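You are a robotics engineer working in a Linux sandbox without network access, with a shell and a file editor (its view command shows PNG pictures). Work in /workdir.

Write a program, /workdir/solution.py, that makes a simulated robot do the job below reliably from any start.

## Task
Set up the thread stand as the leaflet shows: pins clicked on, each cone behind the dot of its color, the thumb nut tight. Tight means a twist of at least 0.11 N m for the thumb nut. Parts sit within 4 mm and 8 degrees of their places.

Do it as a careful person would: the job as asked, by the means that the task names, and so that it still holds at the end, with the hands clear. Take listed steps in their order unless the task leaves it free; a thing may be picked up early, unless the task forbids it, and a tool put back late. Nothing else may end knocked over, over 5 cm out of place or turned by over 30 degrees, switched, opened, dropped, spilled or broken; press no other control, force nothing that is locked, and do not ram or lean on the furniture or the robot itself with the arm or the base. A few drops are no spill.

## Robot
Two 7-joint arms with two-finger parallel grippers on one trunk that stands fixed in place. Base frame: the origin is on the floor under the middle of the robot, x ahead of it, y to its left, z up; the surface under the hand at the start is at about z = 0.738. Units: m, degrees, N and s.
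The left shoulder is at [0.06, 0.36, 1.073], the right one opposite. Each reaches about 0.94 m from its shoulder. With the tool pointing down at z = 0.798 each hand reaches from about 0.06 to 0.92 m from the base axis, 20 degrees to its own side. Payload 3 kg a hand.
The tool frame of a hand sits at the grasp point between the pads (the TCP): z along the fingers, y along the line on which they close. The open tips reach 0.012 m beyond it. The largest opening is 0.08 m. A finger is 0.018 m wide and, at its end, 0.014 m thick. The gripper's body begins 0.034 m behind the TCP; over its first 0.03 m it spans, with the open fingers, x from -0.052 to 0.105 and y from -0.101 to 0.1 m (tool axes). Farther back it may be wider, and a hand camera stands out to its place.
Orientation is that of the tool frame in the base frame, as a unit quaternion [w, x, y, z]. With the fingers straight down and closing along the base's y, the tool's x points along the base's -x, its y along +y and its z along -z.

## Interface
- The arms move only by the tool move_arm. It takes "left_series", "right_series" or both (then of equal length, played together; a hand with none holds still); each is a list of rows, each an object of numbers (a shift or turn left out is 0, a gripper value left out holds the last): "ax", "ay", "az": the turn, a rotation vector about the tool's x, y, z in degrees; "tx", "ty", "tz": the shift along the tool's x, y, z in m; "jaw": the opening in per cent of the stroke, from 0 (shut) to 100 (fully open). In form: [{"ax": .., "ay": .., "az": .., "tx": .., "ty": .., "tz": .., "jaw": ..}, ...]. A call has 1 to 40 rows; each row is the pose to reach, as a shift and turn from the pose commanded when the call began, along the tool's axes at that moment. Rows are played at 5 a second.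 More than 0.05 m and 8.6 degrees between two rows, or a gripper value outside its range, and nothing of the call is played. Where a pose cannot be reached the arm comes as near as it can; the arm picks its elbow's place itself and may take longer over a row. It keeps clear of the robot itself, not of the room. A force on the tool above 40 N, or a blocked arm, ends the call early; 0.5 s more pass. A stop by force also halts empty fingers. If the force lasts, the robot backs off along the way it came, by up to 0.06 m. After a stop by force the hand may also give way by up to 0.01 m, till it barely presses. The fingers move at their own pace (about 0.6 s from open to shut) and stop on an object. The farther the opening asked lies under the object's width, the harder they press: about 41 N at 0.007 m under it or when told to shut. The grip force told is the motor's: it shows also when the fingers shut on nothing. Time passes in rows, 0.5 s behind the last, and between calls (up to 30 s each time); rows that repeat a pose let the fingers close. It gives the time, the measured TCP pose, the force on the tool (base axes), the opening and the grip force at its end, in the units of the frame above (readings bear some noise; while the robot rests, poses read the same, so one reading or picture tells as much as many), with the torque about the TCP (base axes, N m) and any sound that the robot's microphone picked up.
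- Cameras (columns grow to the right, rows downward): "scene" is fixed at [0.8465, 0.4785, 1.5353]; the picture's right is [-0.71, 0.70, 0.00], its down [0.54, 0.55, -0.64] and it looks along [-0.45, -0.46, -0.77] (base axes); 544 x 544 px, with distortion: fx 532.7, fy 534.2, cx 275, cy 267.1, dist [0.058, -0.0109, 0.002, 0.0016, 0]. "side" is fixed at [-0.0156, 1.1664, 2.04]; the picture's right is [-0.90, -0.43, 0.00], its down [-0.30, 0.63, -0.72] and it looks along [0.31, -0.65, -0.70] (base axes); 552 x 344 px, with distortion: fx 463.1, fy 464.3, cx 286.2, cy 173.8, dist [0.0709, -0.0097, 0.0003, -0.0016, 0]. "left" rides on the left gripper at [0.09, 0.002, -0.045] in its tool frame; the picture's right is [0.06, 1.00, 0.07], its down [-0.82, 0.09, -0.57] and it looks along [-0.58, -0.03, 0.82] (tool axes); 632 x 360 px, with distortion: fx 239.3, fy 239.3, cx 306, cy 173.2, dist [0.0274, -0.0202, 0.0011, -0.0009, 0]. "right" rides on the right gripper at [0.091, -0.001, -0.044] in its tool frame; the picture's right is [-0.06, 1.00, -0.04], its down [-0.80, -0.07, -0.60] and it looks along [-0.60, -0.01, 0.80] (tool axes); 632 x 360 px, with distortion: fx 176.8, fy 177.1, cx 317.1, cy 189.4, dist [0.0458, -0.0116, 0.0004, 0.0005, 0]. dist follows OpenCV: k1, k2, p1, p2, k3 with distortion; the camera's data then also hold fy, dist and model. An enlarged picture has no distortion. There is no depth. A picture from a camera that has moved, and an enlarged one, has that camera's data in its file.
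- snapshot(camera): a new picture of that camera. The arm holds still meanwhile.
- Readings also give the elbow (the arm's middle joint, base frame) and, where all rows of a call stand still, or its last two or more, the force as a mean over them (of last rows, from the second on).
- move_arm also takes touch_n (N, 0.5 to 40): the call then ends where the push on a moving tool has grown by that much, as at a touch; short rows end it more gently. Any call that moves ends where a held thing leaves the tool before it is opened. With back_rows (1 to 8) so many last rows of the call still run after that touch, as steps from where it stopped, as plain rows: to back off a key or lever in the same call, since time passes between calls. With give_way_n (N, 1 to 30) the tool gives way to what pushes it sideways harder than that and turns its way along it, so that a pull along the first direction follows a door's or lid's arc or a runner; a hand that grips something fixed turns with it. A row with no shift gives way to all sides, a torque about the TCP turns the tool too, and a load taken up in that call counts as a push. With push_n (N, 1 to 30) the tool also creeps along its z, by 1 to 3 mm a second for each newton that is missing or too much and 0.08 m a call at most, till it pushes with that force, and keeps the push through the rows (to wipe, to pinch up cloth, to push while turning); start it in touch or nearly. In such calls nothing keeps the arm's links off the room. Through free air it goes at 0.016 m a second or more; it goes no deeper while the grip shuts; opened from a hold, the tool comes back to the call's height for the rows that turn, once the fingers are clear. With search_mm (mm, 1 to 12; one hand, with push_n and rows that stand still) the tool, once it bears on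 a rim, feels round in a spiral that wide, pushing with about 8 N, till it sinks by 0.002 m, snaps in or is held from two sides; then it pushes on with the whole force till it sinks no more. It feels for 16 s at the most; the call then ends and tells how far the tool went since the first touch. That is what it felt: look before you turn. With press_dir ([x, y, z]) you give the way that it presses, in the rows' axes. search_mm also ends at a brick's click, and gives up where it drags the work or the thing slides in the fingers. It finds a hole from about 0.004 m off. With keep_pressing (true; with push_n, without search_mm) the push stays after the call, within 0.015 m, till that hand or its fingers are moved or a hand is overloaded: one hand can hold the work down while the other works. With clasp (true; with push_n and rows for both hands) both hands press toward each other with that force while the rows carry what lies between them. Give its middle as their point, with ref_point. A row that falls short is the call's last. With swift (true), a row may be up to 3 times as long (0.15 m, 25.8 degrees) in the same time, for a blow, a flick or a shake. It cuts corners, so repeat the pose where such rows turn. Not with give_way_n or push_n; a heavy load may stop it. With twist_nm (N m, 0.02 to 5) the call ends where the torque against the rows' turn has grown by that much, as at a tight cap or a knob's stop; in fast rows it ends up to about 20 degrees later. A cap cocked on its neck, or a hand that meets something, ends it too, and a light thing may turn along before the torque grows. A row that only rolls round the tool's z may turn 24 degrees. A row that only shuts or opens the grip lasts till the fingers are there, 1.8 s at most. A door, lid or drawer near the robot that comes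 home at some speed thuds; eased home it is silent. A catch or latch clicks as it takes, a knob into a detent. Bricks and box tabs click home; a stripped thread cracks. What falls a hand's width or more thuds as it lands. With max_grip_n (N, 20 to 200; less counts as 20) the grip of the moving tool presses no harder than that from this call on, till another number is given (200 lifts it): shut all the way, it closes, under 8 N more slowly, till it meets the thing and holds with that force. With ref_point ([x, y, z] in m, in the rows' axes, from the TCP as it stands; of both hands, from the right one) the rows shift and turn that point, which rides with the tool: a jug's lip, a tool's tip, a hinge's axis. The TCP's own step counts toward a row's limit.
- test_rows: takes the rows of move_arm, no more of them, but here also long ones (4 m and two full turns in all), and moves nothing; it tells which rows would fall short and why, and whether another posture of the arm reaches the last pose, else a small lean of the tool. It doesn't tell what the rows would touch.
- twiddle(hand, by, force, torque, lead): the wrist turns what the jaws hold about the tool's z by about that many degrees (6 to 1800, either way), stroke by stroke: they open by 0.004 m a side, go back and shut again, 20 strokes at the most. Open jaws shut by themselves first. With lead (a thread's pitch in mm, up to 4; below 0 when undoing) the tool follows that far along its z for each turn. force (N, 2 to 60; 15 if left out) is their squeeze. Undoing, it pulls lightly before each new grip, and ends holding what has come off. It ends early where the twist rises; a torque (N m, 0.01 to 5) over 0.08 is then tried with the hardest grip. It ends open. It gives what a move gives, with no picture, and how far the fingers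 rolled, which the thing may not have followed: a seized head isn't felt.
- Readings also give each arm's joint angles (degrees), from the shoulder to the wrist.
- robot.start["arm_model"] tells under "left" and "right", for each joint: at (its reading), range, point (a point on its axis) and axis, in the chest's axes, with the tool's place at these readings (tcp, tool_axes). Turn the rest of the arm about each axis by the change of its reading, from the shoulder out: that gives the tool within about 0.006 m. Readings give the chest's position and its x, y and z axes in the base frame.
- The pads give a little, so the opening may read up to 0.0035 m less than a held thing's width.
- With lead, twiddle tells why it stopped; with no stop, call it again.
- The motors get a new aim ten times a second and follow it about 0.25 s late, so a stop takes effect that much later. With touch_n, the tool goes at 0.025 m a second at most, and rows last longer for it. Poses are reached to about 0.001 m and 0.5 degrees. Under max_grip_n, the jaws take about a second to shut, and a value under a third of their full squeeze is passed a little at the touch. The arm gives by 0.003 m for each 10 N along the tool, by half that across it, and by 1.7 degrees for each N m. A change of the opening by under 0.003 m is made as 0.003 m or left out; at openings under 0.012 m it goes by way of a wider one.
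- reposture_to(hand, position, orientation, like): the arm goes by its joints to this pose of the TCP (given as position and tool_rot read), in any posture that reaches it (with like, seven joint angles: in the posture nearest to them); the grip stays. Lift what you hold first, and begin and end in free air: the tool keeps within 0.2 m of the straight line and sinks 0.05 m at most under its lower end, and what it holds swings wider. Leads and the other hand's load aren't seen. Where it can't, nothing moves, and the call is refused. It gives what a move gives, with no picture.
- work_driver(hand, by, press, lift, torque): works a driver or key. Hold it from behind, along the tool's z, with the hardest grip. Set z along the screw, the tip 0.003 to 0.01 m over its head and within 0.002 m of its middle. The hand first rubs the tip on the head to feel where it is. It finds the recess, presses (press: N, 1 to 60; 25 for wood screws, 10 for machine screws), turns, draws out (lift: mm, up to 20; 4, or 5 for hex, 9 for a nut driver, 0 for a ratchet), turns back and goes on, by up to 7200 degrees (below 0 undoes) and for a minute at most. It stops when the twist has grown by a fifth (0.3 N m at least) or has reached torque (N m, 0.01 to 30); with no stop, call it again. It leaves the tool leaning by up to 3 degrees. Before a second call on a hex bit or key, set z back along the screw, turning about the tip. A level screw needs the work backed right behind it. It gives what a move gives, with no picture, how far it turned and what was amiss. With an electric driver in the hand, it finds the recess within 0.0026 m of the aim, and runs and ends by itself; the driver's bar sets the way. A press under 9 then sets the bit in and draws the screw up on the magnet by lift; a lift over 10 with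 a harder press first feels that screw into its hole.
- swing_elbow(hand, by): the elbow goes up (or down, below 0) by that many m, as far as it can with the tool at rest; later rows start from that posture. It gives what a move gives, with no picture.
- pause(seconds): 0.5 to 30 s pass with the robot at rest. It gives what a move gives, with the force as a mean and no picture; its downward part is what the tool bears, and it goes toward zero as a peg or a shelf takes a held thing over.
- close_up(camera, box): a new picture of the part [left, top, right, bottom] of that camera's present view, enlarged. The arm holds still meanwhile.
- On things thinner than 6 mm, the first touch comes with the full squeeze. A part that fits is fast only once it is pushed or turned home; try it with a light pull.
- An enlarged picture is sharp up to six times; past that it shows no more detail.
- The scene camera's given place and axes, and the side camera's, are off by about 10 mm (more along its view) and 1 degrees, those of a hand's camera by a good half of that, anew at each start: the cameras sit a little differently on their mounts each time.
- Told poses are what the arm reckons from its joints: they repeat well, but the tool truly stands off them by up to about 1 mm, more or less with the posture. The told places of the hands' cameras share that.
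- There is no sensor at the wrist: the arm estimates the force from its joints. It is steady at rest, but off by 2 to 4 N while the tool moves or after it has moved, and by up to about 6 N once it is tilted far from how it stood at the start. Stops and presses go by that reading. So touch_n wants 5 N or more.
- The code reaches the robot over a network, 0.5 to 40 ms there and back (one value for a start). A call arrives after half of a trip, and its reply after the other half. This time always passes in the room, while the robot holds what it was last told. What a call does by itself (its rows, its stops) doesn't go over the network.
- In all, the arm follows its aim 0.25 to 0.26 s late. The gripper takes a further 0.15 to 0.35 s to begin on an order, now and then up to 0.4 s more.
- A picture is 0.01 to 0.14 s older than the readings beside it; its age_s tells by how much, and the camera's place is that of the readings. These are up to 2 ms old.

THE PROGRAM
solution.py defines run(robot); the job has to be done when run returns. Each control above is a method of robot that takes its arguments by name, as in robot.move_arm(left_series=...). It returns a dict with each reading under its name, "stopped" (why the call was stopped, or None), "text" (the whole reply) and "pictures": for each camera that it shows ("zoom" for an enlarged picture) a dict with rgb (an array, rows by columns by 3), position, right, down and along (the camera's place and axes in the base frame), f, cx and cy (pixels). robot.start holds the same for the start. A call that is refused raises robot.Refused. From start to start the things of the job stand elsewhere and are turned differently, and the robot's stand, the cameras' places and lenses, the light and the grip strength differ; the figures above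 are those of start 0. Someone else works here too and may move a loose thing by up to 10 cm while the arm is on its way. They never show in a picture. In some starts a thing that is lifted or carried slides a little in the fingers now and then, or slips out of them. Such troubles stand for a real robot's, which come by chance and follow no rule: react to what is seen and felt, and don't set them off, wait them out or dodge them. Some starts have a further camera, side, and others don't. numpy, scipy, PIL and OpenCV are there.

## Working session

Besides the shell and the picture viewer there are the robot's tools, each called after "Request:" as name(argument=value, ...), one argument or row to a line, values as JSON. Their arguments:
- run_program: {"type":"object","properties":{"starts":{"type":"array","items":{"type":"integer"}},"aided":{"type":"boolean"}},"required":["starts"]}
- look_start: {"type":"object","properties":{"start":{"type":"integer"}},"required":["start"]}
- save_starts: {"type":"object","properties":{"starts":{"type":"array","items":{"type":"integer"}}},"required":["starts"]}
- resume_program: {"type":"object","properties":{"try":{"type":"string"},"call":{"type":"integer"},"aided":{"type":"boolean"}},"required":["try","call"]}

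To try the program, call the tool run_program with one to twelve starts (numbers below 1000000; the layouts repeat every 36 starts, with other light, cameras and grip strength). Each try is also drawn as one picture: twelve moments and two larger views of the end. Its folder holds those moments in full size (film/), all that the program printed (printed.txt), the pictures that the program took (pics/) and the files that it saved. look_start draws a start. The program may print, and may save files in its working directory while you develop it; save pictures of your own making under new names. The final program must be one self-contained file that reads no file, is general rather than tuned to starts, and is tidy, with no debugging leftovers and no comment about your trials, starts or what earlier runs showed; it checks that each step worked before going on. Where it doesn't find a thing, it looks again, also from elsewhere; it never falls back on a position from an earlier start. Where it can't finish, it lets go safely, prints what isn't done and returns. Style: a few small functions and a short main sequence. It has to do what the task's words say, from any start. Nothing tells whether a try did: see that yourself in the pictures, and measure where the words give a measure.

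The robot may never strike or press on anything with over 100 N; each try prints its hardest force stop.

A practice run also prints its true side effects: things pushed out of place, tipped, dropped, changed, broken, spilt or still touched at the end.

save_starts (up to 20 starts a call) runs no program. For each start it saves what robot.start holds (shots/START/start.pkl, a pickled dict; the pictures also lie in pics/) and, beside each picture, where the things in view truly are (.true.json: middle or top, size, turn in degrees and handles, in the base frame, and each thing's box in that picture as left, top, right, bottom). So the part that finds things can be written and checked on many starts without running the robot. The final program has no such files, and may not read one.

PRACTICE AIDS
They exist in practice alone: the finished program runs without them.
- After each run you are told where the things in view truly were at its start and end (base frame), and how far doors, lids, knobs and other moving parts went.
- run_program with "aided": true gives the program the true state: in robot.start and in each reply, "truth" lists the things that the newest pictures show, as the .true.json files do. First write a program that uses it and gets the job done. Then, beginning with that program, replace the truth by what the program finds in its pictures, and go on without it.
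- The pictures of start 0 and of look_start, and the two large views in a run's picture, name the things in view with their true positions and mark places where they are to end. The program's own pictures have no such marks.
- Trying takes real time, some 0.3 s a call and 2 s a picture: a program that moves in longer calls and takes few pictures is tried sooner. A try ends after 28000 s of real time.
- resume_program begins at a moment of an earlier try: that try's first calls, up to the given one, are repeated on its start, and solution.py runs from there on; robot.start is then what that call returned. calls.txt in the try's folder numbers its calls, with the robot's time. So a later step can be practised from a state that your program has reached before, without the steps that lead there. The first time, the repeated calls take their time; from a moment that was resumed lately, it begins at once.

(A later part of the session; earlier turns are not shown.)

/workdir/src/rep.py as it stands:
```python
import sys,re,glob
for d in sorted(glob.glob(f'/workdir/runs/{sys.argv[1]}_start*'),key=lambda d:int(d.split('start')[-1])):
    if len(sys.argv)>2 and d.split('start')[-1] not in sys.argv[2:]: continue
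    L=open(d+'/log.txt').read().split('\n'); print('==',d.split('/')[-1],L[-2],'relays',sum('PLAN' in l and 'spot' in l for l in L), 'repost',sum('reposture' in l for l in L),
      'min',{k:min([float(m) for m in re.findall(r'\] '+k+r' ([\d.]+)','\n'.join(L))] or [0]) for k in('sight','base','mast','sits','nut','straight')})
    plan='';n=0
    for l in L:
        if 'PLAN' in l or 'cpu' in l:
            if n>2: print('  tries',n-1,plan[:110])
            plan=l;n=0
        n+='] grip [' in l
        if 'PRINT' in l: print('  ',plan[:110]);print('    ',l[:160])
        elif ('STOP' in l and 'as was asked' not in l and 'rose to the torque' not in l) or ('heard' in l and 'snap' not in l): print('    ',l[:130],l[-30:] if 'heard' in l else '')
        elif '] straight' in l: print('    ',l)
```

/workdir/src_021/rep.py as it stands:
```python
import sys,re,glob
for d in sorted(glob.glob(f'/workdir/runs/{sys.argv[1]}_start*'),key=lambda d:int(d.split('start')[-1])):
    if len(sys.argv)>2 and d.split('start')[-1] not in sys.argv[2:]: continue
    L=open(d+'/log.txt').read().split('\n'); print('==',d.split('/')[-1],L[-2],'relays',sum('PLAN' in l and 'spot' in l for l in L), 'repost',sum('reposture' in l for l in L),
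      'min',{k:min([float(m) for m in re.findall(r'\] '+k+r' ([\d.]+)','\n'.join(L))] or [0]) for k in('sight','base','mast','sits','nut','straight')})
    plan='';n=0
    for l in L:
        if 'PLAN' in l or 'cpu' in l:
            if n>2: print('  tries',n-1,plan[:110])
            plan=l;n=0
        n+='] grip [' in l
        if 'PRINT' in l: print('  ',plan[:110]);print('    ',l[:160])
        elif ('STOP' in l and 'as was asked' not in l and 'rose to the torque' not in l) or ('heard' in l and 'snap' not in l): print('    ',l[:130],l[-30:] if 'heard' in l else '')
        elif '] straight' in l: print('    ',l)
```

Request:
run_program(
  starts=[24,25,26,27,28,29,30,31,32,33,34,35],
  aided=true,
)

```text
start 24: the program ran to its end; ended at 1237 s after 711 calls; force stops 0; side effects: none; picture: runs/023_start24/film.png
truly, at the start (base frame, m): thread stand base middle [0.652, -0.038, 0.762], turned -133.0 degrees; cone holder middle [0.41, -0.198, 0.761], turned 47.0 degrees; red thread cone middle [0.848, 0.063, 0.78], turned -122.0 degrees; cone holder middle [0.384, -0.061, 0.758], turned 167.0 degrees; blue thread cone middle [0.871, 0.202, 0.78], turned -24.0 degrees; cone holder middle [0.352, -0.147, 0.761], turned 180.0 degrees; yellow thread cone middle [0.777, 0.275, 0.78], turned 4.0 degrees; cone holder middle [0.49, -0.292, 0.761], turned 32.0 degrees; black thread cone middle [0.792, 0.155, 0.78], turned -13.0 degrees; lower mast middle [0.554, -0.33, 0.798], turned 133.0 degrees; upper mast middle [0.607, -0.27, 0.805], turned 38.0 degrees; thread guide bar middle [0.749, -0.128, 0.755], turned 42.0 degrees; spool pin middle [0.703, 0.209, 0.751], turned 48.0 degrees; spool pin middle [0.611, 0.101, 0.751], turned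 -89.0 degrees; spool pin middle [0.58, 0.045, 0.751], turned -39.0 degrees; spool pin middle [0.494, -0.048, 0.782], turned -1.0 degrees
truly, at the end (base frame, m): thread stand base middle [0.652, -0.037, 0.762], turned -133.0 degrees; cone holder middle [0.662, -0.001, 0.792], turned -163.0 degrees; red thread cone middle [0.708, 0.046, 0.815], turned -92.0 degrees; cone holder middle [0.616, -0.049, 0.792], turned 32.0 degrees; blue thread cone middle [0.662, -0.002, 0.815], turned -174.0 degrees; cone holder middle [0.707, 0.046, 0.792], turned 0.0 degrees; yellow thread cone middle [0.616, -0.05, 0.816], turned -11.0 degrees; cone holder middle [0.571, -0.097, 0.792], turned 45.0 degrees; black thread cone middle [0.571, -0.097, 0.815], turned -118.0 degrees; lower mast middle [0.684, -0.068, 0.817], turned -136.0 degrees; upper mast middle [0.684, -0.068, 0.914], turned 136.0 degrees; thread guide bar middle [0.684, -0.068, 0.962], turned 45.0 degrees; spool pin middle [0.707, 0.047, 0.8], turned 95.0 degrees; spool pin middle [0.571, -0.097, 0.8], turned -94.0 degrees; spool pin middle [0.662, -0.001, 0.8], turned 92.0 degrees; spool pin middle [0.617, -0.049, 0.8], turned 134.0 degrees
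the pin did not come up; looking again

start 25: the program ran to its end; ended at 1436 s after 846 calls; force stops 0; side effects: none; picture: runs/023_start25/film.png
truly, at the start (base frame, m): thread stand base middle [0.713, 0.127, 0.774], turned -128.0 degrees; cone holder middle [0.469, -0.051, 0.773], turned 101.0 degrees; red thread cone middle [0.917, 0.358, 0.792], turned -23.0 degrees; cone holder middle [0.51, -0.148, 0.773], turned 53.0 degrees; blue thread cone middle [0.823, 0.413, 0.792], turned -116.0 degrees; cone holder middle [0.587, -0.041, 0.773], turned 162.0 degrees; yellow thread cone middle [0.801, 0.28, 0.792], turned -126.0 degrees; cone holder middle [0.615, -0.087, 0.773], turned 108.0 degrees; black thread cone middle [0.891, 0.266, 0.792], turned 47.0 degrees; lower mast middle [0.663, -0.132, 0.81], turned 150.0 degrees; upper mast middle [0.613, -0.194, 0.817], turned -45.0 degrees; thread guide bar middle [0.816, 0.048, 0.767], turned 47.0 degrees; spool pin middle [0.702, 0.287, 0.763], turned 155.0 degrees; spool pin middle [0.654, 0.256, 0.763], turned 143.0 degrees; spool pin middle [0.58, 0.127, 0.763], turned -44.0 degrees; spool pin middle [0.537, 0.088, 0.763], turned 129.0 degrees
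truly, at the end (base frame, m): thread stand base middle [0.713, 0.127, 0.774], turned -128.0 degrees; cone holder middle [0.679, 0.113, 0.804], turned -73.0 degrees; red thread cone middle [0.76, 0.215, 0.827], turned -128.0 degrees; cone holder middle [0.72, 0.165, 0.804], turned 69.0 degrees; blue thread cone middle [0.719, 0.165, 0.827], turned -56.0 degrees; cone holder middle [0.638, 0.061, 0.804], turned 117.0 degrees; yellow thread cone middle [0.679, 0.113, 0.827], turned 83.0 degrees; cone holder middle [0.761, 0.216, 0.804], turned 168.0 degrees; black thread cone middle [0.638, 0.061, 0.827], turned 79.0 degrees; lower mast middle [0.748, 0.099, 0.829], turned -130.0 degrees; upper mast middle [0.748, 0.099, 0.926], turned 53.0 degrees; thread guide bar middle [0.748, 0.099, 0.974], turned 49.0 degrees; spool pin middle [0.761, 0.216, 0.812], turned 143.0 degrees; spool pin middle [0.679, 0.112, 0.812], turned 112.0 degrees; spool pin middle [0.638, 0.06, 0.812], turned 132.0 degrees; spool pin middle [0.72, 0.164, 0.812], turned 125.0 degrees
it found no way there; nothing moved; looking again
the left hand was stopped on its way; looking again
the holder has been moved; looking again

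start 26: the program ran to its end; ended at 1115 s after 766 calls; force stops 0; side effects: none; picture: runs/023_start26/film.png
truly, at the start (base frame, m): thread stand base middle [0.684, 0.111, 0.766], turned -127.0 degrees; cone holder middle [0.561, -0.216, 0.765], turned 132.0 degrees; red thread cone middle [0.764, 0.373, 0.785], turned 85.0 degrees; cone holder middle [0.442, 0.082, 0.762], turned -11.0 degrees; blue thread cone middle [0.744, 0.312, 0.785], turned 172.0 degrees; cone holder middle [0.52, -0.194, 0.765], turned 99.0 degrees; yellow thread cone middle [0.845, 0.37, 0.785], turned -84.0 degrees; cone holder middle [0.393, -0.076, 0.765], turned -171.0 degrees; black thread cone middle [0.874, 0.227, 0.785], turned 81.0 degrees; lower mast middle [0.658, -0.149, 0.802], turned -123.0 degrees; upper mast middle [0.614, -0.216, 0.81], turned 57.0 degrees; thread guide bar middle [0.787, 0.043, 0.759], turned 43.0 degrees; spool pin middle [0.61, 0.268, 0.754], turned 144.0 degrees; spool pin middle [0.606, 0.185, 0.786], turned 13.0 degrees; spool pin middle [0.544, 0.148, 0.755], turned -113.0 degrees; spool pin middle [0.473, 0.014, 0.755], turned -76.0 degrees
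truly, at the end (base frame, m): thread stand base middle [0.684, 0.111, 0.766], turned -127.0 degrees; cone holder middle [0.731, 0.201, 0.796], turned -93.0 degrees; red thread cone middle [0.731, 0.201, 0.82], turned 71.0 degrees; cone holder middle [0.691, 0.149, 0.796], turned -53.0 degrees; blue thread cone middle [0.692, 0.149, 0.82], turned 157.0 degrees; cone holder middle [0.611, 0.044, 0.797], turned -63.0 degrees; yellow thread cone middle [0.651, 0.095, 0.82], turned -131.0 degrees; cone holder middle [0.651, 0.095, 0.796], turned 56.0 degrees; black thread cone middle [0.61, 0.044, 0.82], turned 126.0 degrees; lower mast middle [0.72, 0.084, 0.821], turned 143.0 degrees; upper mast middle [0.72, 0.084, 0.919], turned 142.0 degrees; thread guide bar middle [0.768, 0.026, 0.751], turned 28.0 degrees; spool pin middle [0.69, 0.148, 0.804], turned 113.0 degrees; spool pin middle [0.61, 0.044, 0.805], turned -172.0 degrees; spool pin middle [0.731, 0.201, 0.804], turned 116.0 degrees; spool pin middle [0.65, 0.096, 0.804], turned 128.0 degrees
the holder did not come up; looking again
the left hand was stopped on its way; looking again
the right hand was stopped on its way; looking again
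a guide bar cannot be found or reached; looking again
t(robot))
         ~~~~^^^^^^^^^^^^^^^
  File "solution.py", line 1245, in run
    mount(bench, kind)
    ~~~~~^^^^^^^^^^^^^
  File "solution.py", line 1200, in mount
    log(halt())
        ~~~~^^
  File "solution.py", line 1285, in halt
    if _halts[0] > HALTS: raise SystemError('too many troubles')
                          ^^^^^^^^^^^^^^^^^^^^^^^^^^^^^^^^^^^^^^
SystemError: too many troubles

start 27: the program ran to its end; ended at 1094 s after 751 calls; force stops 0; side effects: none; picture: runs/023_start27/film.png
truly, at the start (base frame, m): thread stand base middle [0.675, -0.07, 0.777], turned -99.0 degrees; cone holder middle [0.506, -0.095, 0.773], turned -75.0 degrees; red thread cone middle [0.684, 0.182, 0.795], turned 6.0 degrees; cone holder middle [0.588, -0.272, 0.776], turned 168.0 degrees; blue thread cone middle [0.81, 0.156, 0.795], turned -35.0 degrees; cone holder middle [0.778, -0.418, 0.776], turned -168.0 degrees; yellow thread cone middle [0.637, 0.248, 0.795], turned 52.0 degrees; cone holder middle [0.538, -0.366, 0.776], turned -61.0 degrees; black thread cone middle [0.74, 0.247, 0.795], turned -99.0 degrees; lower mast middle [0.788, -0.292, 0.813], turned 92.0 degrees; upper mast middle [0.777, -0.371, 0.821], turned 82.0 degrees; thread guide bar middle [0.817, -0.094, 0.77], turned 77.0 degrees; spool pin middle [0.581, 0.129, 0.766], turned 116.0 degrees; spool pin middle [0.568, -0.039, 0.766], turned -39.0 degrees; spool pin middle [0.546, -0.071, 0.797], turned -79.0 degrees; spool pin middle [0.57, -0.167, 0.797], turned 110.0 degrees
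truly, at the end (base frame, m): thread stand base middle [0.675, -0.07, 0.777], turned -99.0 degrees; cone holder middle [0.663, -0.035, 0.807], turned 108.0 degrees; red thread cone middle [0.673, 0.03, 0.831], turned 37.0 degrees; cone holder middle [0.641, -0.165, 0.807], turned -117.0 degrees; blue thread cone middle [0.662, -0.035, 0.831], turned 84.0 degrees; cone holder middle [0.673, 0.03, 0.807], turned -136.0 degrees; yellow thread cone middle [0.653, -0.1, 0.831], turned 92.0 degrees; cone holder middle [0.652, -0.1, 0.807], turned 133.0 degrees; black thread cone middle [0.641, -0.165, 0.83], turned 141.0 degrees; lower mast middle [0.719, -0.077, 0.832], turned 171.0 degrees; upper mast middle [0.719, -0.077, 0.93], turned 81.0 degrees; thread guide bar middle [0.719, -0.077, 0.977], turned 81.0 degrees; spool pin middle [0.663, -0.035, 0.815], turned -16.0 degrees; spool pin middle [0.673, 0.03, 0.815], turned 114.0 degrees; spool pin middle [0.652, -0.1, 0.815], turned 57.0 degrees; spool pin middle [0.642, -0.165, 0.815], turned 171.0 degrees
the left hand was stopped on its way; looking again
the thumb nut has been moved; looking again
a thumb nut cannot be found or reached; looking again
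a thumb nut cannot be found or reached; looking again
t(robot))
         ~~~~^^^^^^^^^^^^^^^
  File "solution.py", line 1245, in run
    mount(bench, kind)
    ~~~~~^^^^^^^^^^^^^
  File "solution.py", line 1200, in mount
    log(halt())
        ~~~~^^
  File "solution.py", line 1285, in halt
    if _halts[0] > HALTS: raise SystemError('too many troubles')
                          ^^^^^^^^^^^^^^^^^^^^^^^^^^^^^^^^^^^^^^
SystemError: too many troubles

start 28: the program ran to its end; ended at 821 s after 590 calls; force stops 0; side effects: none; picture: runs/023_start28/film.png
truly, at the start (base frame, m): thread stand base middle [0.655, -0.111, 0.772], turned -130.0 degrees; cone holder middle [0.376, -0.213, 0.771], turned 81.0 degrees; red thread cone middle [0.865, -0.007, 0.791], turned 34.0 degrees; cone holder middle [0.342, -0.113, 0.768], turned -115.0 degrees; blue thread cone middle [0.863, 0.09, 0.791], turned -108.0 degrees; cone holder middle [0.605, -0.316, 0.771], turned 65.0 degrees; yellow thread cone middle [0.808, 0.15, 0.791], turned -23.0 degrees; cone holder middle [0.324, -0.225, 0.771], turned 83.0 degrees; black thread cone middle [0.762, 0.047, 0.791], turned -57.0 degrees; lower mast middle [0.496, -0.383, 0.808], turned -40.0 degrees; upper mast middle [0.557, -0.332, 0.816], turned 120.0 degrees; thread guide bar middle [0.725, -0.182, 0.765], turned -136.0 degrees; spool pin middle [0.691, 0.107, 0.761], turned 3.0 degrees; spool pin middle [0.583, 0.029, 0.792], turned -88.0 degrees; spool pin middle [0.555, -0.021, 0.761], turned -147.0 degrees; spool pin middle [0.472, -0.052, 0.792], turned -133.0 degrees
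truly, at the end (base frame, m): thread stand base middle [0.655, -0.111, 0.772], turned -130.0 degrees; cone holder middle [0.705, -0.024, 0.803], turned 97.0 degrees; red thread cone middle [0.865, -0.007, 0.791], turned 34.0 degrees; cone holder middle [0.571, 0.029, 0.771], turned -137.0 degrees; blue thread cone middle [0.863, 0.09, 0.791], turned -108.0 degrees; cone holder middle [0.605, -0.316, 0.771], turned 65.0 degrees; yellow thread cone middle [0.808, 0.15, 0.791], turned -23.0 degrees; cone holder middle [0.324, -0.225, 0.771], turned 83.0 degrees; black thread cone middle [0.762, 0.047, 0.791], turned -57.0 degrees; lower mast middle [0.496, -0.383, 0.808], turned -40.0 degrees; upper mast middle [0.557, -0.332, 0.816], turned 120.0 degrees; thread guide bar middle [0.463, -0.186, 0.757], turned 125.0 degrees; spool pin middle [0.621, -0.125, 0.811], turned -52.0 degrees; spool pin middle [0.705, -0.023, 0.811], turned 93.0 degrees; spool pin middle [0.578, -0.175, 0.811], turned 97.0 degrees; spool pin middle [0.664, -0.077, 0.811], turned 46.0 degrees
the holder does not go on; looking again
the holder does not go on; looking again
the holder does not go on; looking again
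Giving up: the left hand was stopped on its way
Not done: a holder is not mounted
Not done: a cone is not mounted
Not done: a holder is not mounted
Not done: a cone is not mounted
Not done: a holder is not mounted
Not done: a cone is not mounted
Not done: a cone is not mounted
Not done: a lower mast is not mounted
Not done: a upper mast is not mounted
Not done: a guide bar is not mounted
Not done: a thumb nut is not mounted
Not done: the thumb nut is not tight

start 29: the program ran to its end; ended at 1174 s after 650 calls; force stops 0; side effects: none; picture: runs/023_start29/film.png
truly, at the start (base frame, m): thread stand base middle [0.64, -0.056, 0.76], turned -131.0 degrees; cone holder middle [0.451, -0.149, 0.759], turned -116.0 degrees; red thread cone middle [0.722, 0.112, 0.778], turned -151.0 degrees; cone holder middle [0.364, -0.128, 0.759], turned -83.0 degrees; blue thread cone middle [0.824, 0.06, 0.778], turned 24.0 degrees; cone holder middle [0.426, -0.287, 0.759], turned 165.0 degrees; yellow thread cone middle [0.785, 0.222, 0.778], turned -106.0 degrees; cone holder middle [0.336, -0.222, 0.759], turned 18.0 degrees; black thread cone middle [0.845, 0.172, 0.778], turned -18.0 degrees; lower mast middle [0.593, -0.305, 0.796], turned -131.0 degrees; upper mast middle [0.541, -0.365, 0.804], turned -131.0 degrees; thread guide bar middle [0.739, -0.141, 0.753], turned -131.0 degrees; spool pin middle [0.668, 0.153, 0.749], turned 21.0 degrees; spool pin middle [0.585, 0.04, 0.749], turned -19.0 degrees; spool pin middle [0.508, -0.018, 0.749], turned 144.0 degrees; spool pin middle [0.451, -0.093, 0.749], turned -106.0 degrees
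truly, at the end (base frame, m): thread stand base middle [0.641, -0.056, 0.76], turned -131.0 degrees; cone holder middle [0.648, -0.019, 0.79], turned 32.0 degrees; red thread cone middle [0.692, 0.031, 0.814], turned 104.0 degrees; cone holder middle [0.692, 0.031, 0.79], turned 81.0 degrees; blue thread cone middle [0.648, -0.02, 0.814], turned -36.0 degrees; cone holder middle [0.606, -0.07, 0.79], turned -120.0 degrees; yellow thread cone middle [0.605, -0.07, 0.813], turned -92.0 degrees; cone holder middle [0.562, -0.12, 0.79], turned 48.0 degrees; black thread cone middle [0.562, -0.119, 0.814], turned -3.0 degrees; lower mast middle [0.674, -0.085, 0.815], turned -43.0 degrees; upper mast middle [0.674, -0.085, 0.913], turned 49.0 degrees; thread guide bar middle [0.674, -0.085, 0.96], turned -132.0 degrees; spool pin middle [0.649, -0.019, 0.798], turned 87.0 degrees; spool pin middle [0.691, 0.031, 0.798], turned 110.0 degrees; spool pin middle [0.563, -0.12, 0.798], turned -70.0 degrees; spool pin middle [0.606, -0.07, 0.798], turned -55.0 degrees

start 30: the program ran to its end; ended at 1328 s after 773 calls; force stops 0; side effects: none; picture: runs/023_start30/film.png
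truly, at the start (base frame, m): thread stand base middle [0.71, 0.074, 0.764], turned -126.0 degrees; cone holder middle [0.616, -0.1, 0.763], turned -117.0 degrees; red thread cone middle [0.818, 0.253, 0.783], turned -86.0 degrees; cone holder middle [0.528, -0.228, 0.763], turned -55.0 degrees; blue thread cone middle [0.895, 0.303, 0.783], turned -66.0 degrees; cone holder middle [0.379, -0.027, 0.763], turned -151.0 degrees; yellow thread cone middle [0.888, 0.225, 0.783], turned 83.0 degrees; cone holder middle [0.449, 0.017, 0.763], turned 98.0 degrees; black thread cone middle [0.845, 0.349, 0.783], turned -23.0 degrees; lower mast middle [0.638, -0.157, 0.8], turned 144.0 degrees; upper mast middle [0.584, -0.216, 0.808], turned 128.0 degrees; thread guide bar middle [0.782, 0.009, 0.757], turned -119.0 degrees; spool pin middle [0.732, 0.302, 0.754], turned -20.0 degrees; spool pin middle [0.605, 0.201, 0.784], turned -74.0 degrees; spool pin middle [0.593, 0.151, 0.754], turned -49.0 degrees; spool pin middle [0.518, 0.118, 0.784], turned 48.0 degrees
truly, at the end (base frame, m): thread stand base middle [0.71, 0.074, 0.764], turned -126.0 degrees; cone holder middle [0.676, 0.058, 0.795], turned -132.0 degrees; red thread cone middle [0.753, 0.166, 0.818], turned 154.0 degrees; cone holder middle [0.753, 0.165, 0.795], turned -106.0 degrees; blue thread cone middle [0.714, 0.111, 0.818], turned -6.0 degrees; cone holder middle [0.714, 0.111, 0.794], turned 72.0 degrees; yellow thread cone middle [0.677, 0.057, 0.818], turned -7.0 degrees; cone holder middle [0.638, 0.004, 0.794], turned -103.0 degrees; black thread cone middle [0.638, 0.004, 0.818], turned -146.0 degrees; lower mast middle [0.746, 0.048, 0.819], turned -129.0 degrees; upper mast middle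 [0.746, 0.048, 0.917], turned -125.0 degrees; thread guide bar middle [0.746, 0.048, 0.964], turned -128.0 degrees; spool pin middle [0.715, 0.111, 0.802], turned 120.0 degrees; spool pin middle [0.638, 0.004, 0.803], turned 90.0 degrees; spool pin middle [0.753, 0.165, 0.803], turned 83.0 degrees; spool pin middle [0.676, 0.058, 0.803], turned -133.0 degrees
the pin did not come up; looking again
the fingers missed the holder; looking again

start 31: the program ran to its end; ended at 1069 s after 556 calls; force stops 0; side effects: none; picture: runs/023_start31/film.png
truly, at the start (base frame, m): thread stand base middle [0.653, -0.052, 0.774], turned -143.0 degrees; cone holder middle [0.504, -0.042, 0.773], turned -6.0 degrees; red thread cone middle [0.887, 0.105, 0.792], turned -162.0 degrees; cone holder middle [0.365, -0.233, 0.773], turned -135.0 degrees; blue thread cone middle [0.817, 0.209, 0.792], turned 26.0 degrees; cone holder middle [0.56, -0.362, 0.773], turned 112.0 degrees; yellow thread cone middle [0.788, 0.126, 0.792], turned 82.0 degrees; cone holder middle [0.473, -0.321, 0.773], turned -47.0 degrees; black thread cone middle [0.888, 0.031, 0.792], turned -51.0 degrees; lower mast middle [0.512, -0.363, 0.81], turned -38.0 degrees; upper mast middle [0.571, -0.31, 0.817], turned -147.0 degrees; thread guide bar middle [0.726, -0.156, 0.767], turned 43.0 degrees; spool pin middle [0.64, 0.101, 0.794], turned 178.0 degrees; spool pin middle [0.596, 0.062, 0.794], turned 109.0 degrees; spool pin middle [0.518, 0.003, 0.794], turned -153.0 degrees; spool pin middle [0.449, -0.097, 0.763], turned 170.0 degrees
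truly, at the end (base frame, m): thread stand base middle [0.653, -0.052, 0.774], turned -143.0 degrees; cone holder middle [0.616, -0.057, 0.804], turned 174.0 degrees; red thread cone middle [0.722, 0.023, 0.827], turned 123.0 degrees; cone holder middle [0.669, -0.017, 0.804], turned -105.0 degrees; blue thread cone middle [0.669, -0.017, 0.827], turned -139.0 degrees; cone holder middle [0.722, 0.022, 0.804], turned 52.0 degrees; yellow thread cone middle [0.616, -0.058, 0.827], turned 52.0 degrees; cone holder middle [0.564, -0.097, 0.804], turned 132.0 degrees; black thread cone middle [0.565, -0.096, 0.827], turned -21.0 degrees; lower mast middle [0.68, -0.087, 0.829], turned 40.0 degrees; upper mast middle [0.679, -0.087, 0.926], turned 40.0 degrees; thread guide bar middle [0.679, -0.087, 0.974], turned 35.0 degrees; spool pin middle [0.669, -0.018, 0.812], turned 179.0 degrees; spool pin middle [0.722, 0.022, 0.812], turned -99.0 degrees; spool pin middle [0.616, -0.057, 0.812], turned -16.0 degrees; spool pin middle [0.564, -0.097, 0.812], turned -53.0 degrees

start 32: the program ran to its end; ended at 1362 s after 832 calls; force stops 1, the hardest at 40 N; side effects: none; picture: runs/023_start32/film.png
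truly, at the start (base frame, m): thread stand base middle [0.647, 0.015, 0.758], turned -134.0 degrees; cone holder middle [0.433, -0.016, 0.757], turned -167.0 degrees; red thread cone middle [0.806, 0.218, 0.777], turned 64.0 degrees; cone holder middle [0.417, -0.163, 0.757], turned 34.0 degrees; blue thread cone middle [0.897, 0.259, 0.777], turned 108.0 degrees; cone holder middle [0.498, -0.107, 0.757], turned 125.0 degrees; yellow thread cone middle [0.829, 0.304, 0.777], turned 60.0 degrees; cone holder middle [0.499, -0.211, 0.757], turned -138.0 degrees; black thread cone middle [0.903, 0.145, 0.777], turned -130.0 degrees; lower mast middle [0.638, -0.219, 0.794], turned -133.0 degrees; upper mast middle [0.583, -0.277, 0.802], turned 142.0 degrees; thread guide bar middle [0.789, -0.069, 0.751], turned -138.0 degrees; spool pin middle [0.734, 0.22, 0.747], turned -54.0 degrees; spool pin middle [0.609, 0.134, 0.778], turned -70.0 degrees; spool pin middle [0.575, 0.101, 0.778], turned -103.0 degrees; spool pin middle [0.507, 0.046, 0.778], turned -108.0 degrees
truly, at the end (base frame, m): thread stand base middle [0.649, 0.017, 0.758], turned -133.0 degrees; cone holder middle [0.614, 0.005, 0.788], turned 27.0 degrees; red thread cone middle [0.703, 0.101, 0.812], turned 32.0 degrees; cone holder middle [0.704, 0.101, 0.788], turned 62.0 degrees; blue thread cone middle [0.659, 0.052, 0.812], turned 18.0 degrees; cone holder middle [0.568, -0.043, 0.788], turned 125.0 degrees; yellow thread cone middle [0.613, 0.004, 0.812], turned 45.0 degrees; cone holder middle [0.659, 0.053, 0.788], turned 72.0 degrees; black thread cone middle [0.569, -0.043, 0.812], turned -99.0 degrees; lower mast middle [0.681, -0.013, 0.813], turned -133.0 degrees; upper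 mast middle [0.681, -0.013, 0.911], turned 51.0 degrees; thread guide bar middle [0.682, -0.013, 0.958], turned -129.0 degrees; spool pin middle [0.703, 0.101, 0.796], turned 89.0 degrees; spool pin middle [0.613, 0.005, 0.796], turned 63.0 degrees; spool pin middle [0.658, 0.053, 0.796], turned 18.0 degrees; spool pin middle [0.568, -0.043, 0.796], turned 70.0 degrees
the hand was stopped over the thumb nut; looking again
e "solution.py", line 1294, in run
    try: _run(_Robot(robot))
         ~~~~^^^^^^^^^^^^^^^
  File "solution.py", line 1246, in run
    straighten(bench)
    ~~~~~~~~~~^^^^^^^
  File "solution.py", line 1209, in straighten
    along = Thing(BAR, bench.base.T @ pose(bar.seat.at, -2 * Z))
                                           ^^^^^^^^^^^
AttributeError: 'NoneType' object has no attribute 'at'

start 33: the program ran to its end; ended at 1092 s after 613 calls; force stops 0; side effects: none; picture: runs/023_start33/film.png
truly, at the start (base frame, m): thread stand base middle [0.655, 0.043, 0.767], turned -123.0 degrees; cone holder middle [0.475, -0.193, 0.766], turned -51.0 degrees; red thread cone middle [0.746, 0.26, 0.785], turned -10.0 degrees; cone holder middle [0.343, -0.135, 0.766], turned 35.0 degrees; blue thread cone middle [0.827, 0.202, 0.785], turned 55.0 degrees; cone holder middle [0.647, -0.148, 0.766], turned -169.0 degrees; yellow thread cone middle [0.866, 0.308, 0.785], turned 79.0 degrees; cone holder middle [0.511, -0.246, 0.766], turned 47.0 degrees; black thread cone middle [0.783, 0.361, 0.785], turned -166.0 degrees; lower mast middle [0.635, -0.194, 0.803], turned 153.0 degrees; upper mast middle [0.587, -0.258, 0.811], turned 44.0 degrees; thread guide bar middle [0.76, -0.023, 0.76], turned 51.0 degrees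; spool pin middle [0.646, 0.206, 0.787], turned -106.0 degrees; spool pin middle [0.573, 0.149, 0.787], turned -46.0 degrees; spool pin middle [0.538, 0.056, 0.756], turned 4.0 degrees; spool pin middle [0.507, 0.015, 0.756], turned -16.0 degrees
truly, at the end (base frame, m): thread stand base middle [0.655, 0.043, 0.767], turned -123.0 degrees; cone holder middle [0.622, 0.025, 0.797], turned 129.0 degrees; red thread cone middle [0.693, 0.135, 0.82], turned -25.0 degrees; cone holder middle [0.693, 0.136, 0.797], turned -99.0 degrees; blue thread cone middle [0.658, 0.08, 0.821], turned -110.0 degrees; cone holder middle [0.658, 0.081, 0.797], turned -6.0 degrees; yellow thread cone middle [0.622, 0.026, 0.821], turned 80.0 degrees; cone holder middle [0.585, -0.03, 0.797], turned 91.0 degrees; black thread cone middle [0.586, -0.03, 0.82], turned -166.0 degrees; lower mast middle [0.691, 0.019, 0.822], turned 146.0 degrees; upper mast middle [0.691, 0.019, 0.92], turned -31.0 degrees; thread guide bar middle [0.691, 0.019, 0.967], turned 55.0 degrees; spool pin middle [0.622, 0.025, 0.805], turned 50.0 degrees; spool pin middle [0.585, -0.03, 0.805], turned 147.0 degrees; spool pin middle [0.658, 0.08, 0.805], turned -31.0 degrees; spool pin middle [0.694, 0.136, 0.805], turned 102.0 degrees

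start 34: the program ran to its end; ended at 1079 s after 594 calls; force stops 0; side effects: none; picture: runs/023_start34/film.png
truly, at the start (base frame, m): thread stand base middle [0.681, -0.002, 0.758], turned -142.0 degrees; cone holder middle [0.418, -0.159, 0.757], turned 66.0 degrees; red thread cone middle [0.913, 0.213, 0.776], turned 131.0 degrees; cone holder middle [0.365, -0.109, 0.757], turned -169.0 degrees; blue thread cone middle [0.789, 0.174, 0.776], turned 137.0 degrees; cone holder middle [0.497, -0.265, 0.757], turned -24.0 degrees; yellow thread cone middle [0.761, 0.306, 0.776], turned -176.0 degrees; cone holder middle [0.635, -0.189, 0.757], turned -141.0 degrees; black thread cone middle [0.879, 0.153, 0.776], turned -117.0 degrees; lower mast middle [0.581, -0.307, 0.794], turned 42.0 degrees; upper mast middle [0.63, -0.244, 0.802], turned 61.0 degrees; thread guide bar middle [0.761, -0.065, 0.751], turned 43.0 degrees; spool pin middle [0.667, 0.205, 0.747], turned 131.0 degrees; spool pin middle [0.62, 0.109, 0.747], turned -87.0 degrees; spool pin middle [0.563, 0.044, 0.778], turned -5.0 degrees; spool pin middle [0.484, -0.053, 0.747], turned 62.0 degrees
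truly, at the end (base frame, m): thread stand base middle [0.681, -0.002, 0.758], turned -142.0 degrees; cone holder middle [0.592, -0.049, 0.788], turned 78.0 degrees; red thread cone middle [0.748, 0.072, 0.812], turned 26.0 degrees; cone holder middle [0.696, 0.032, 0.788], turned -4.0 degrees; blue thread cone middle [0.696, 0.032, 0.812], turned -163.0 degrees; cone holder middle [0.643, -0.008, 0.788], turned -159.0 degrees; yellow thread cone middle [0.644, -0.009, 0.811], turned -131.0 degrees; cone holder middle [0.748, 0.073, 0.788], turned -4.0 degrees; black thread cone middle [0.593, -0.049, 0.812], turned -132.0 degrees; lower mast middle [0.708, -0.037, 0.813], turned 124.0 degrees; upper mast middle [0.708, -0.037, 0.911], turned -141.0 degrees; thread guide bar middle [0.708, -0.037, 0.958], turned 36.0 degrees; spool pin middle [0.696, 0.032, 0.796], turned 98.0 degrees; spool pin middle [0.748, 0.073, 0.796], turned 98.0 degrees; spool pin middle [0.644, -0.008, 0.796], turned 112.0 degrees; spool pin middle [0.592, -0.049, 0.796], turned 113.0 degrees

start 35: the program ran to its end; ended at 1173 s after 651 calls; force stops 0; side effects: none; picture: runs/023_start35/film.png
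truly, at the start (base frame, m): thread stand base middle [0.68, 0.03, 0.767], turned -136.0 degrees; cone holder middle [0.427, -0.164, 0.766], turned 171.0 degrees; red thread cone middle [0.927, 0.211, 0.786], turned 47.0 degrees; cone holder middle [0.53, 0.042, 0.766], turned -49.0 degrees; blue thread cone middle [0.833, 0.183, 0.786], turned 72.0 degrees; cone holder middle [0.506, -0.273, 0.766], turned -52.0 degrees; yellow thread cone middle [0.85, 0.275, 0.786], turned 40.0 degrees; cone holder middle [0.5, -0.088, 0.766], turned 75.0 degrees; black thread cone middle [0.866, 0.099, 0.786], turned 176.0 degrees; lower mast middle [0.609, -0.209, 0.803], turned -129.0 degrees; upper mast middle [0.549, -0.262, 0.811], turned -58.0 degrees; thread guide bar middle [0.77, -0.061, 0.76], turned 44.0 degrees; spool pin middle [0.683, 0.219, 0.787], turned -69.0 degrees; spool pin middle [0.646, 0.125, 0.787], turned 159.0 degrees; spool pin middle [0.587, 0.117, 0.787], turned -37.0 degrees; spool pin middle [0.49, 0.011, 0.757], turned -15.0 degrees
truly, at the end (base frame, m): thread stand base middle [0.681, 0.03, 0.767], turned -136.0 degrees; cone holder middle [0.644, 0.019, 0.798], turned -38.0 degrees; red thread cone middle [0.739, 0.111, 0.821], turned -44.0 degrees; cone holder middle [0.692, 0.065, 0.798], turned -124.0 degrees; blue thread cone middle [0.692, 0.064, 0.821], turned 58.0 degrees; cone holder middle [0.739, 0.111, 0.798], turned -157.0 degrees; yellow thread cone middle [0.644, 0.02, 0.821], turned -35.0 degrees; cone holder middle [0.597, -0.027, 0.798], turned 109.0 degrees; black thread cone middle [0.598, -0.026, 0.821], turned -124.0 degrees; lower mast middle [0.711, -0.002, 0.822], turned -48.0 degrees; upper mast middle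 [0.711, -0.002, 0.92], turned 136.0 degrees; thread guide bar middle [0.711, -0.002, 0.967], turned 43.0 degrees; spool pin middle [0.644, 0.019, 0.806], turned -113.0 degrees; spool pin middle [0.597, -0.027, 0.806], turned 127.0 degrees; spool pin middle [0.692, 0.066, 0.806], turned 53.0 degrees; spool pin middle [0.739, 0.111, 0.806], turned 119.0 degrees
the holder has been moved; looking again
```

```bash
cd /workdir/src && python rep.py 023 24 25 26 27 28 30 31 32 | cut -c1-200 | sed 's/the commanded pose is now.*one//; s/; looking again//'
```

```text
== 023_start24 [1237|c711|v245] cpu 140 relays 3 repost 0 min {'sight': 0.65, 'base': 0.56, 'mast': 0.63, 'sits': 0.61, 'nut': 0.67, 'straight': 0.76}
     [289|c201|v82] move_arm STOP stopped in row 10 (left hand): the held thing left the tool; the commanded pose is now the measured o 
   [272|c192|v80] PLAN pin [496. 0. 750.] left lean -60 grip [-10.3 0. 60.6] open 19 cost 9 -> [-99 -18 0]
     [289|c201|v82] PRINT the pin did not come up
  tries 2 [884|c580|v205] PLAN lower mast [ 555. -331. 798.] right lean -0 grip [ 0. 0. 92.] open 31 cost 3 -> [ 0 44 2]
     [1231|c707|v245] straight 0.76 [ 0. 0. -1.7]
== 023_start25 [1436|c845|v297] cpu 178 relays 1 repost 2 min {'sight': 0.03, 'base': 0.45, 'mast': 0.54, 'sits': 0.73, 'nut': 0.69, 'straight': 0.77}
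   [312|c215|v87] PLAN pin [544. 108. 762.] left lean -60 grip [-9.9 -0. 60.8] open 19 cost 9 -> [ 99 -18 0]
     [338|c229|v90] PRINT it found no way there; nothing moved
     [513|c356|v136] move_arm STOP stopped in row 9 (left hand): the held thing left the tool;  ['heard: thud']
   [491|c343|v133] PLAN holder [469. -51. 772.] left lean -0 grip [-0. 0. 32.] open 33 cost 4 -> [ 33 -18 13]
     [513|c356|v136] PRINT the left hand was stopped on its way
   [589|c427|v168] PLAN holder [537. 3. 772.] left lean -0 grip [-0. 0. 32.] open 33 cost 4 -> [ 33 -18 13]
     [622|c434|v170] PRINT the holder has been moved
     [1428|c839|v297] straight 0.77 [ 0.1 -0. -2.5]
== 023_start26 [1115|c766|v285] cpu 176 relays 2 repost 1 min {'sight': 0.6, 'base': 0.52, 'mast': 0.59, 'sits': 0.68, 'nut': 0, 'straight': 0}
     [560|c372|v131] move_arm STOP stopped in row 12 (left hand): the held thing left the tool; the commanded pose is now the measured  
   [544|c362|v129] PLAN holder [ 561. -215. 765.] left lean -30 grip [-0. 0. 32.] open 33 cost 8 -> [-99 -18 13]
     [560|c372|v131] PRINT the holder did not come up
     [780|c520|v187] move_arm STOP stopped in row 5 (left hand): the held thing left the tool; the commanded pose is now the measured o 
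   [763|c508|v184] PLAN cone [846. 371. 785.] left lean -0 grip [ 0. 0. 60.] open 49 cost 3 -> [ 33 -18 17]
     [780|c520|v187] PRINT the left hand was stopped on its way
  tries 2 [944|c633|v233] PLAN lower mast [ 658. -148. 802.] right lean -0 grip [ 0. 0. 92.] open 31 cost 4 -> [ 0 44 2]
     [1041|c698|v253] move_arm STOP stopped in row 5 (right hand): the held thing left the tool; the commanded pose is now the measured 
   [1021|c686|v250] PLAN guide bar [787. 44. 760.] right lean -0 grip [-68. 0.1 13.7] open 27 cost 8 -> [ 0. 44. 
     [1041|c698|v253] PRINT the right hand was stopped on its way
   [1021|c686|v250] PLAN guide bar [787. 44. 760.] right lean -0 grip [-68. 0.1 13.7] open 27 cost 8 -> [ 0. 44. 
     [1115|c766|v285] PRINT a guide bar cannot be found or reached
   [1021|c686|v250] PLAN guide bar [787. 44. 760.] right lean -0 grip [-68. 0.1 13.7] open 27 cost 8 -> [ 0. 44. 
     [1115|c766|v285] PRINT t(robot)) ~~~~^^^^^^^^^^^^^^^ File "solution.py", line 1245, in run mount(bench, kind) ~~~~~^^^^^^^^^^^^^ File "solution.py", line 1200, 
== 023_start27 [1093|c751|v292] cpu 159 relays 2 repost 0 min {'sight': 0.01, 'base': 0.44, 'mast': 0.59, 'sits': 0.57, 'nut': 0, 'straight': 0}
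  tries 2 [390|c261|v101] PLAN pin [541. 12. 766.] right lean -52 grip [-10.7 0. 68.7] open 19 cost 12 -> [-33 -18 0]
     [689|c439|v154] move_arm STOP stopped in row 8 (left hand): the held thing left the tool;  ['heard: thud']
   [671|c427|v151] PLAN cone [637. 247. 795.] left lean -0 grip [ 0. -0. 60.] open 49 cost 3 -> [ 33 -18 17]
     [689|c439|v154] PRINT the left hand was stopped on its way
  tries 2 [879|c567|v207] PLAN upper mast [ 776. -371. 821.] right lean -0 grip [ 0. 0. 96.] open 28 cost 3 -> [ 0 44 92
   [956|c623|v226] PLAN thumb nut [ 702. -309. 765.] right lean -0 grip [-0. 0. 15.] open 38 cost 4 -> [ 0 44 208
     [963|c629|v228] PRINT the thumb nut has been moved
   [956|c623|v226] PLAN thumb nut [ 702. -309. 765.] right lean -0 grip [-0. 0. 15.] open 38 cost 4 -> [ 0 44 208
     [1020|c688|v260] PRINT a thumb nut cannot be found or reached
   [956|c623|v226] PLAN thumb nut [ 702. -309. 765.] right lean -0 grip [-0. 0. 15.] open 38 cost 4 -> [ 0 44 208
     [1093|c751|v292] PRINT a thumb nut cannot be found or reached
   [956|c623|v226] PLAN thumb nut [ 702. -309. 765.] right lean -0 grip [-0. 0. 15.] open 38 cost 4 -> [ 0 44 208
     [1093|c751|v292] PRINT t(robot)) ~~~~^^^^^^^^^^^^^^^ File "solution.py", line 1245, in run mount(bench, kind) ~~~~~^^^^^^^^^^^^^ File "solution.py", line 1200, 
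== 023_start28 [821|c590|v214] cpu 123 relays 2 repost 0 min {'sight': 0.5, 'base': 0.52, 'mast': 0, 'sits': 0.67, 'nut': 0, 'straight': 0}
  tries 3 [469|c306|v108] PLAN holder [ 377. -214. 771.] left lean -0 grip [ 0. -0. 32.] open 33 cost 6 -> [-99 -18 13]
   [524|c340|v117] PLAN holder [ 343. -113. 769.] left lean 15 grip [-0. 0. 32.] open 33 cost 6 -> [-33 -18 13]
     [585|c384|v129] PRINT the holder does not go on
  tries 7 [524|c340|v117] PLAN holder [ 343. -113. 769.] left lean 15 grip [-0. 0. 32.] open 33 cost 6 -> [-33 -18 13]
   [646|c445|v161] PLAN holder [ 790. 99. 1062.] left lean 11 grip [ 0.8 0. 32.5] open 31 cost 4 -> [-33 -18 13]
     [692|c478|v170] PRINT the holder does not go on
  tries 6 [646|c445|v161] PLAN holder [ 790. 99. 1062.] left lean 11 grip [ 0.8 0. 32.5] open 31 cost 4 -> [-33 -18 13]
   [752|c539|v202] PLAN holder [ 792. 99. 1062.] left lean 8 grip [ 0.7 -0.1 33.4] open 31 cost 4 -> [-33 -18 13]
     [798|c572|v211] PRINT the holder does not go on
     [806|c578|v211] move_arm STOP stopped in row 10 (left hand): the held thing left the tool;  ['heard: thud']
   [752|c539|v202] PLAN holder [ 792. 99. 1062.] left lean 8 grip [ 0.7 -0.1 33.4] open 31 cost 4 -> [-33 -18 13]
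     [806|c578|v211] PRINT Giving up: the left hand was stopped on its way
   [752|c539|v202] PLAN holder [ 792. 99. 1062.] left lean 8 grip [ 0.7 -0.1 33.4] open 31 cost 4 -> [-33 -18 13]
     [821|c590|v214] PRINT Not done: a holder is not mounted
   [752|c539|v202] PLAN holder [ 792. 99. 1062.] left lean 8 grip [ 0.7 -0.1 33.4] open 31 cost 4 -> [-33 -18 13]
     [821|c590|v214] PRINT Not done: a cone is not mounted
   [752|c539|v202] PLAN holder [ 792. 99. 1062.] left lean 8 grip [ 0.7 -0.1 33.4] open 31 cost 4 -> [-33 -18 13]
     [821|c590|v214] PRINT Not done: a holder is not mounted
   [752|c539|v202] PLAN holder [ 792. 99. 1062.] left lean 8 grip [ 0.7 -0.1 33.4] open 31 cost 4 -> [-33 -18 13]
     [821|c590|v214] PRINT Not done: a cone is not mounted
   [752|c539|v202] PLAN holder [ 792. 99. 1062.] left lean 8 grip [ 0.7 -0.1 33.4] open 31 cost 4 -> [-33 -18 13]
     [821|c590|v214] PRINT Not done: a holder is not mounted
   [752|c539|v202] PLAN holder [ 792. 99. 1062.] left lean 8 grip [ 0.7 -0.1 33.4] open 31 cost 4 -> [-33 -18 13]
     [821|c590|v214] PRINT Not done: a cone is not mounted
   [752|c539|v202] PLAN holder [ 792. 99. 1062.] left lean 8 grip [ 0.7 -0.1 33.4] open 31 cost 4 -> [-33 -18 13]
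     [821|c590|v214] PRINT Not done: a cone is not mounted
   [752|c539|v202] PLAN holder [ 792. 99. 1062.] left lean 8 grip [ 0.7 -0.1 33.4] open 31 cost 4 -> [-33 -18 13]
     [821|c590|v214] PRINT Not done: a lower mast is not mounted
   [752|c539|v202] PLAN holder [ 792. 99. 1062.] left lean 8 grip [ 0.7 -0.1 33.4] open 31 cost 4 -> [-33 -18 13]
     [821|c590|v214] PRINT Not done: a upper mast is not mounted
   [752|c539|v202] PLAN holder [ 792. 99. 1062.] left lean 8 grip [ 0.7 -0.1 33.4] open 31 cost 4 -> [-33 -18 13]
     [821|c590|v214] PRINT Not done: a guide bar is not mounted
   [752|c539|v202] PLAN holder [ 792. 99. 1062.] left lean 8 grip [ 0.7 -0.1 33.4] open 31 cost 4 -> [-33 -18 13]
     [821|c590|v214] PRINT Not done: a thumb nut is not mounted
   [752|c539|v202] PLAN holder [ 792. 99. 1062.] left lean 8 grip [ 0.7 -0.1 33.4] open 31 cost 4 -> [-33 -18 13]
     [821|c590|v214] PRINT Not done: the thumb nut is not tight
  tries 6 [752|c539|v202] PLAN holder [ 792. 99. 1062.] left lean 8 grip [ 0.7 -0.1 33.4] open 31 cost 4 -> [-33 -18 13]
== 023_start30 [1328|c773|v272] cpu 159 relays 3 repost 0 min {'sight': 0.57, 'base': 0.51, 'mast': 0.57, 'sits': 0.63, 'nut': 0.59, 'straight': 0.66}
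     [352|c244|v96] move_arm STOP stopped in row 5 (left hand): the held thing left the tool; the commanded pose is now the measured on 
   [334|c235|v94] PLAN pin [592. 151. 755.] left lean -97 grip [-6.1 -0. 61.4] open 19 cost 13 -> ('spot', ([608.
     [352|c244|v96] PRINT the pin did not come up
   [527|c363|v142] PLAN holder [449. 18. 765.] left lean -0 grip [-0. 0. 32.] open 33 cost 4 -> [-33 -18 13]
     [542|c371|v144] PRINT the fingers missed the holder
  tries 2 [694|c472|v183] PLAN holder [379. -27. 765.] left lean -0 grip [ 0. 0. 32.] open 33 cost 4 -> [-33 -18 13]
     [1322|c769|v272] straight 0.66 [ 0.1 -0. -2.4]
== 023_start31 [1069|c556|v189] cpu 135 relays 0 repost 0 min {'sight': 0.59, 'base': 0.5, 'mast': 0.59, 'sits': 0.7, 'nut': 0.72, 'straight': 0.68}
     [1064|c552|v189] straight 0.68 [ 0. 0. -1.6]
== 023_start32 [1362|c832|v341] cpu 200 relays 1 repost 0 min {'sight': 0.67, 'base': 0.57, 'mast': 0.41, 'sits': 0.72, 'nut': 0.68, 'straight': 0}
  tries 2 [338|c232|v94] PLAN pin [687. 198. 747.] left lean -60 grip [-10.3 0. 60.6] open 19 cost 10 -> [-99 -18 0]
     [804|c524|v184] move_arm STOP stopped in row 3 (right hand): the force on the tool passed its limit at 40 N (the readings are from 
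   [797|c519|v183] PLAN thumb nut [ 570. -182. 746.] right lean -0 grip [ 0. 0. 15.] open 38 cost 4 -> [ 0 44 208
     [804|c524|v184] PRINT the hand was stopped over the thumb nut
   [1086|c788|v328] PLAN thumb nut [ 570. -182. 746.] right lean -0 grip [-0. 0. 15.] open 38 cost 3 -> [ 0 44 20
     [1362|c832|v341] PRINT e "solution.py", line 1294, in run try: _run(_Robot(robot)) ~~~~^^^^^^^^^^^^^^^ File "solution.py", line 1246, in run straighten(bench) ~
```

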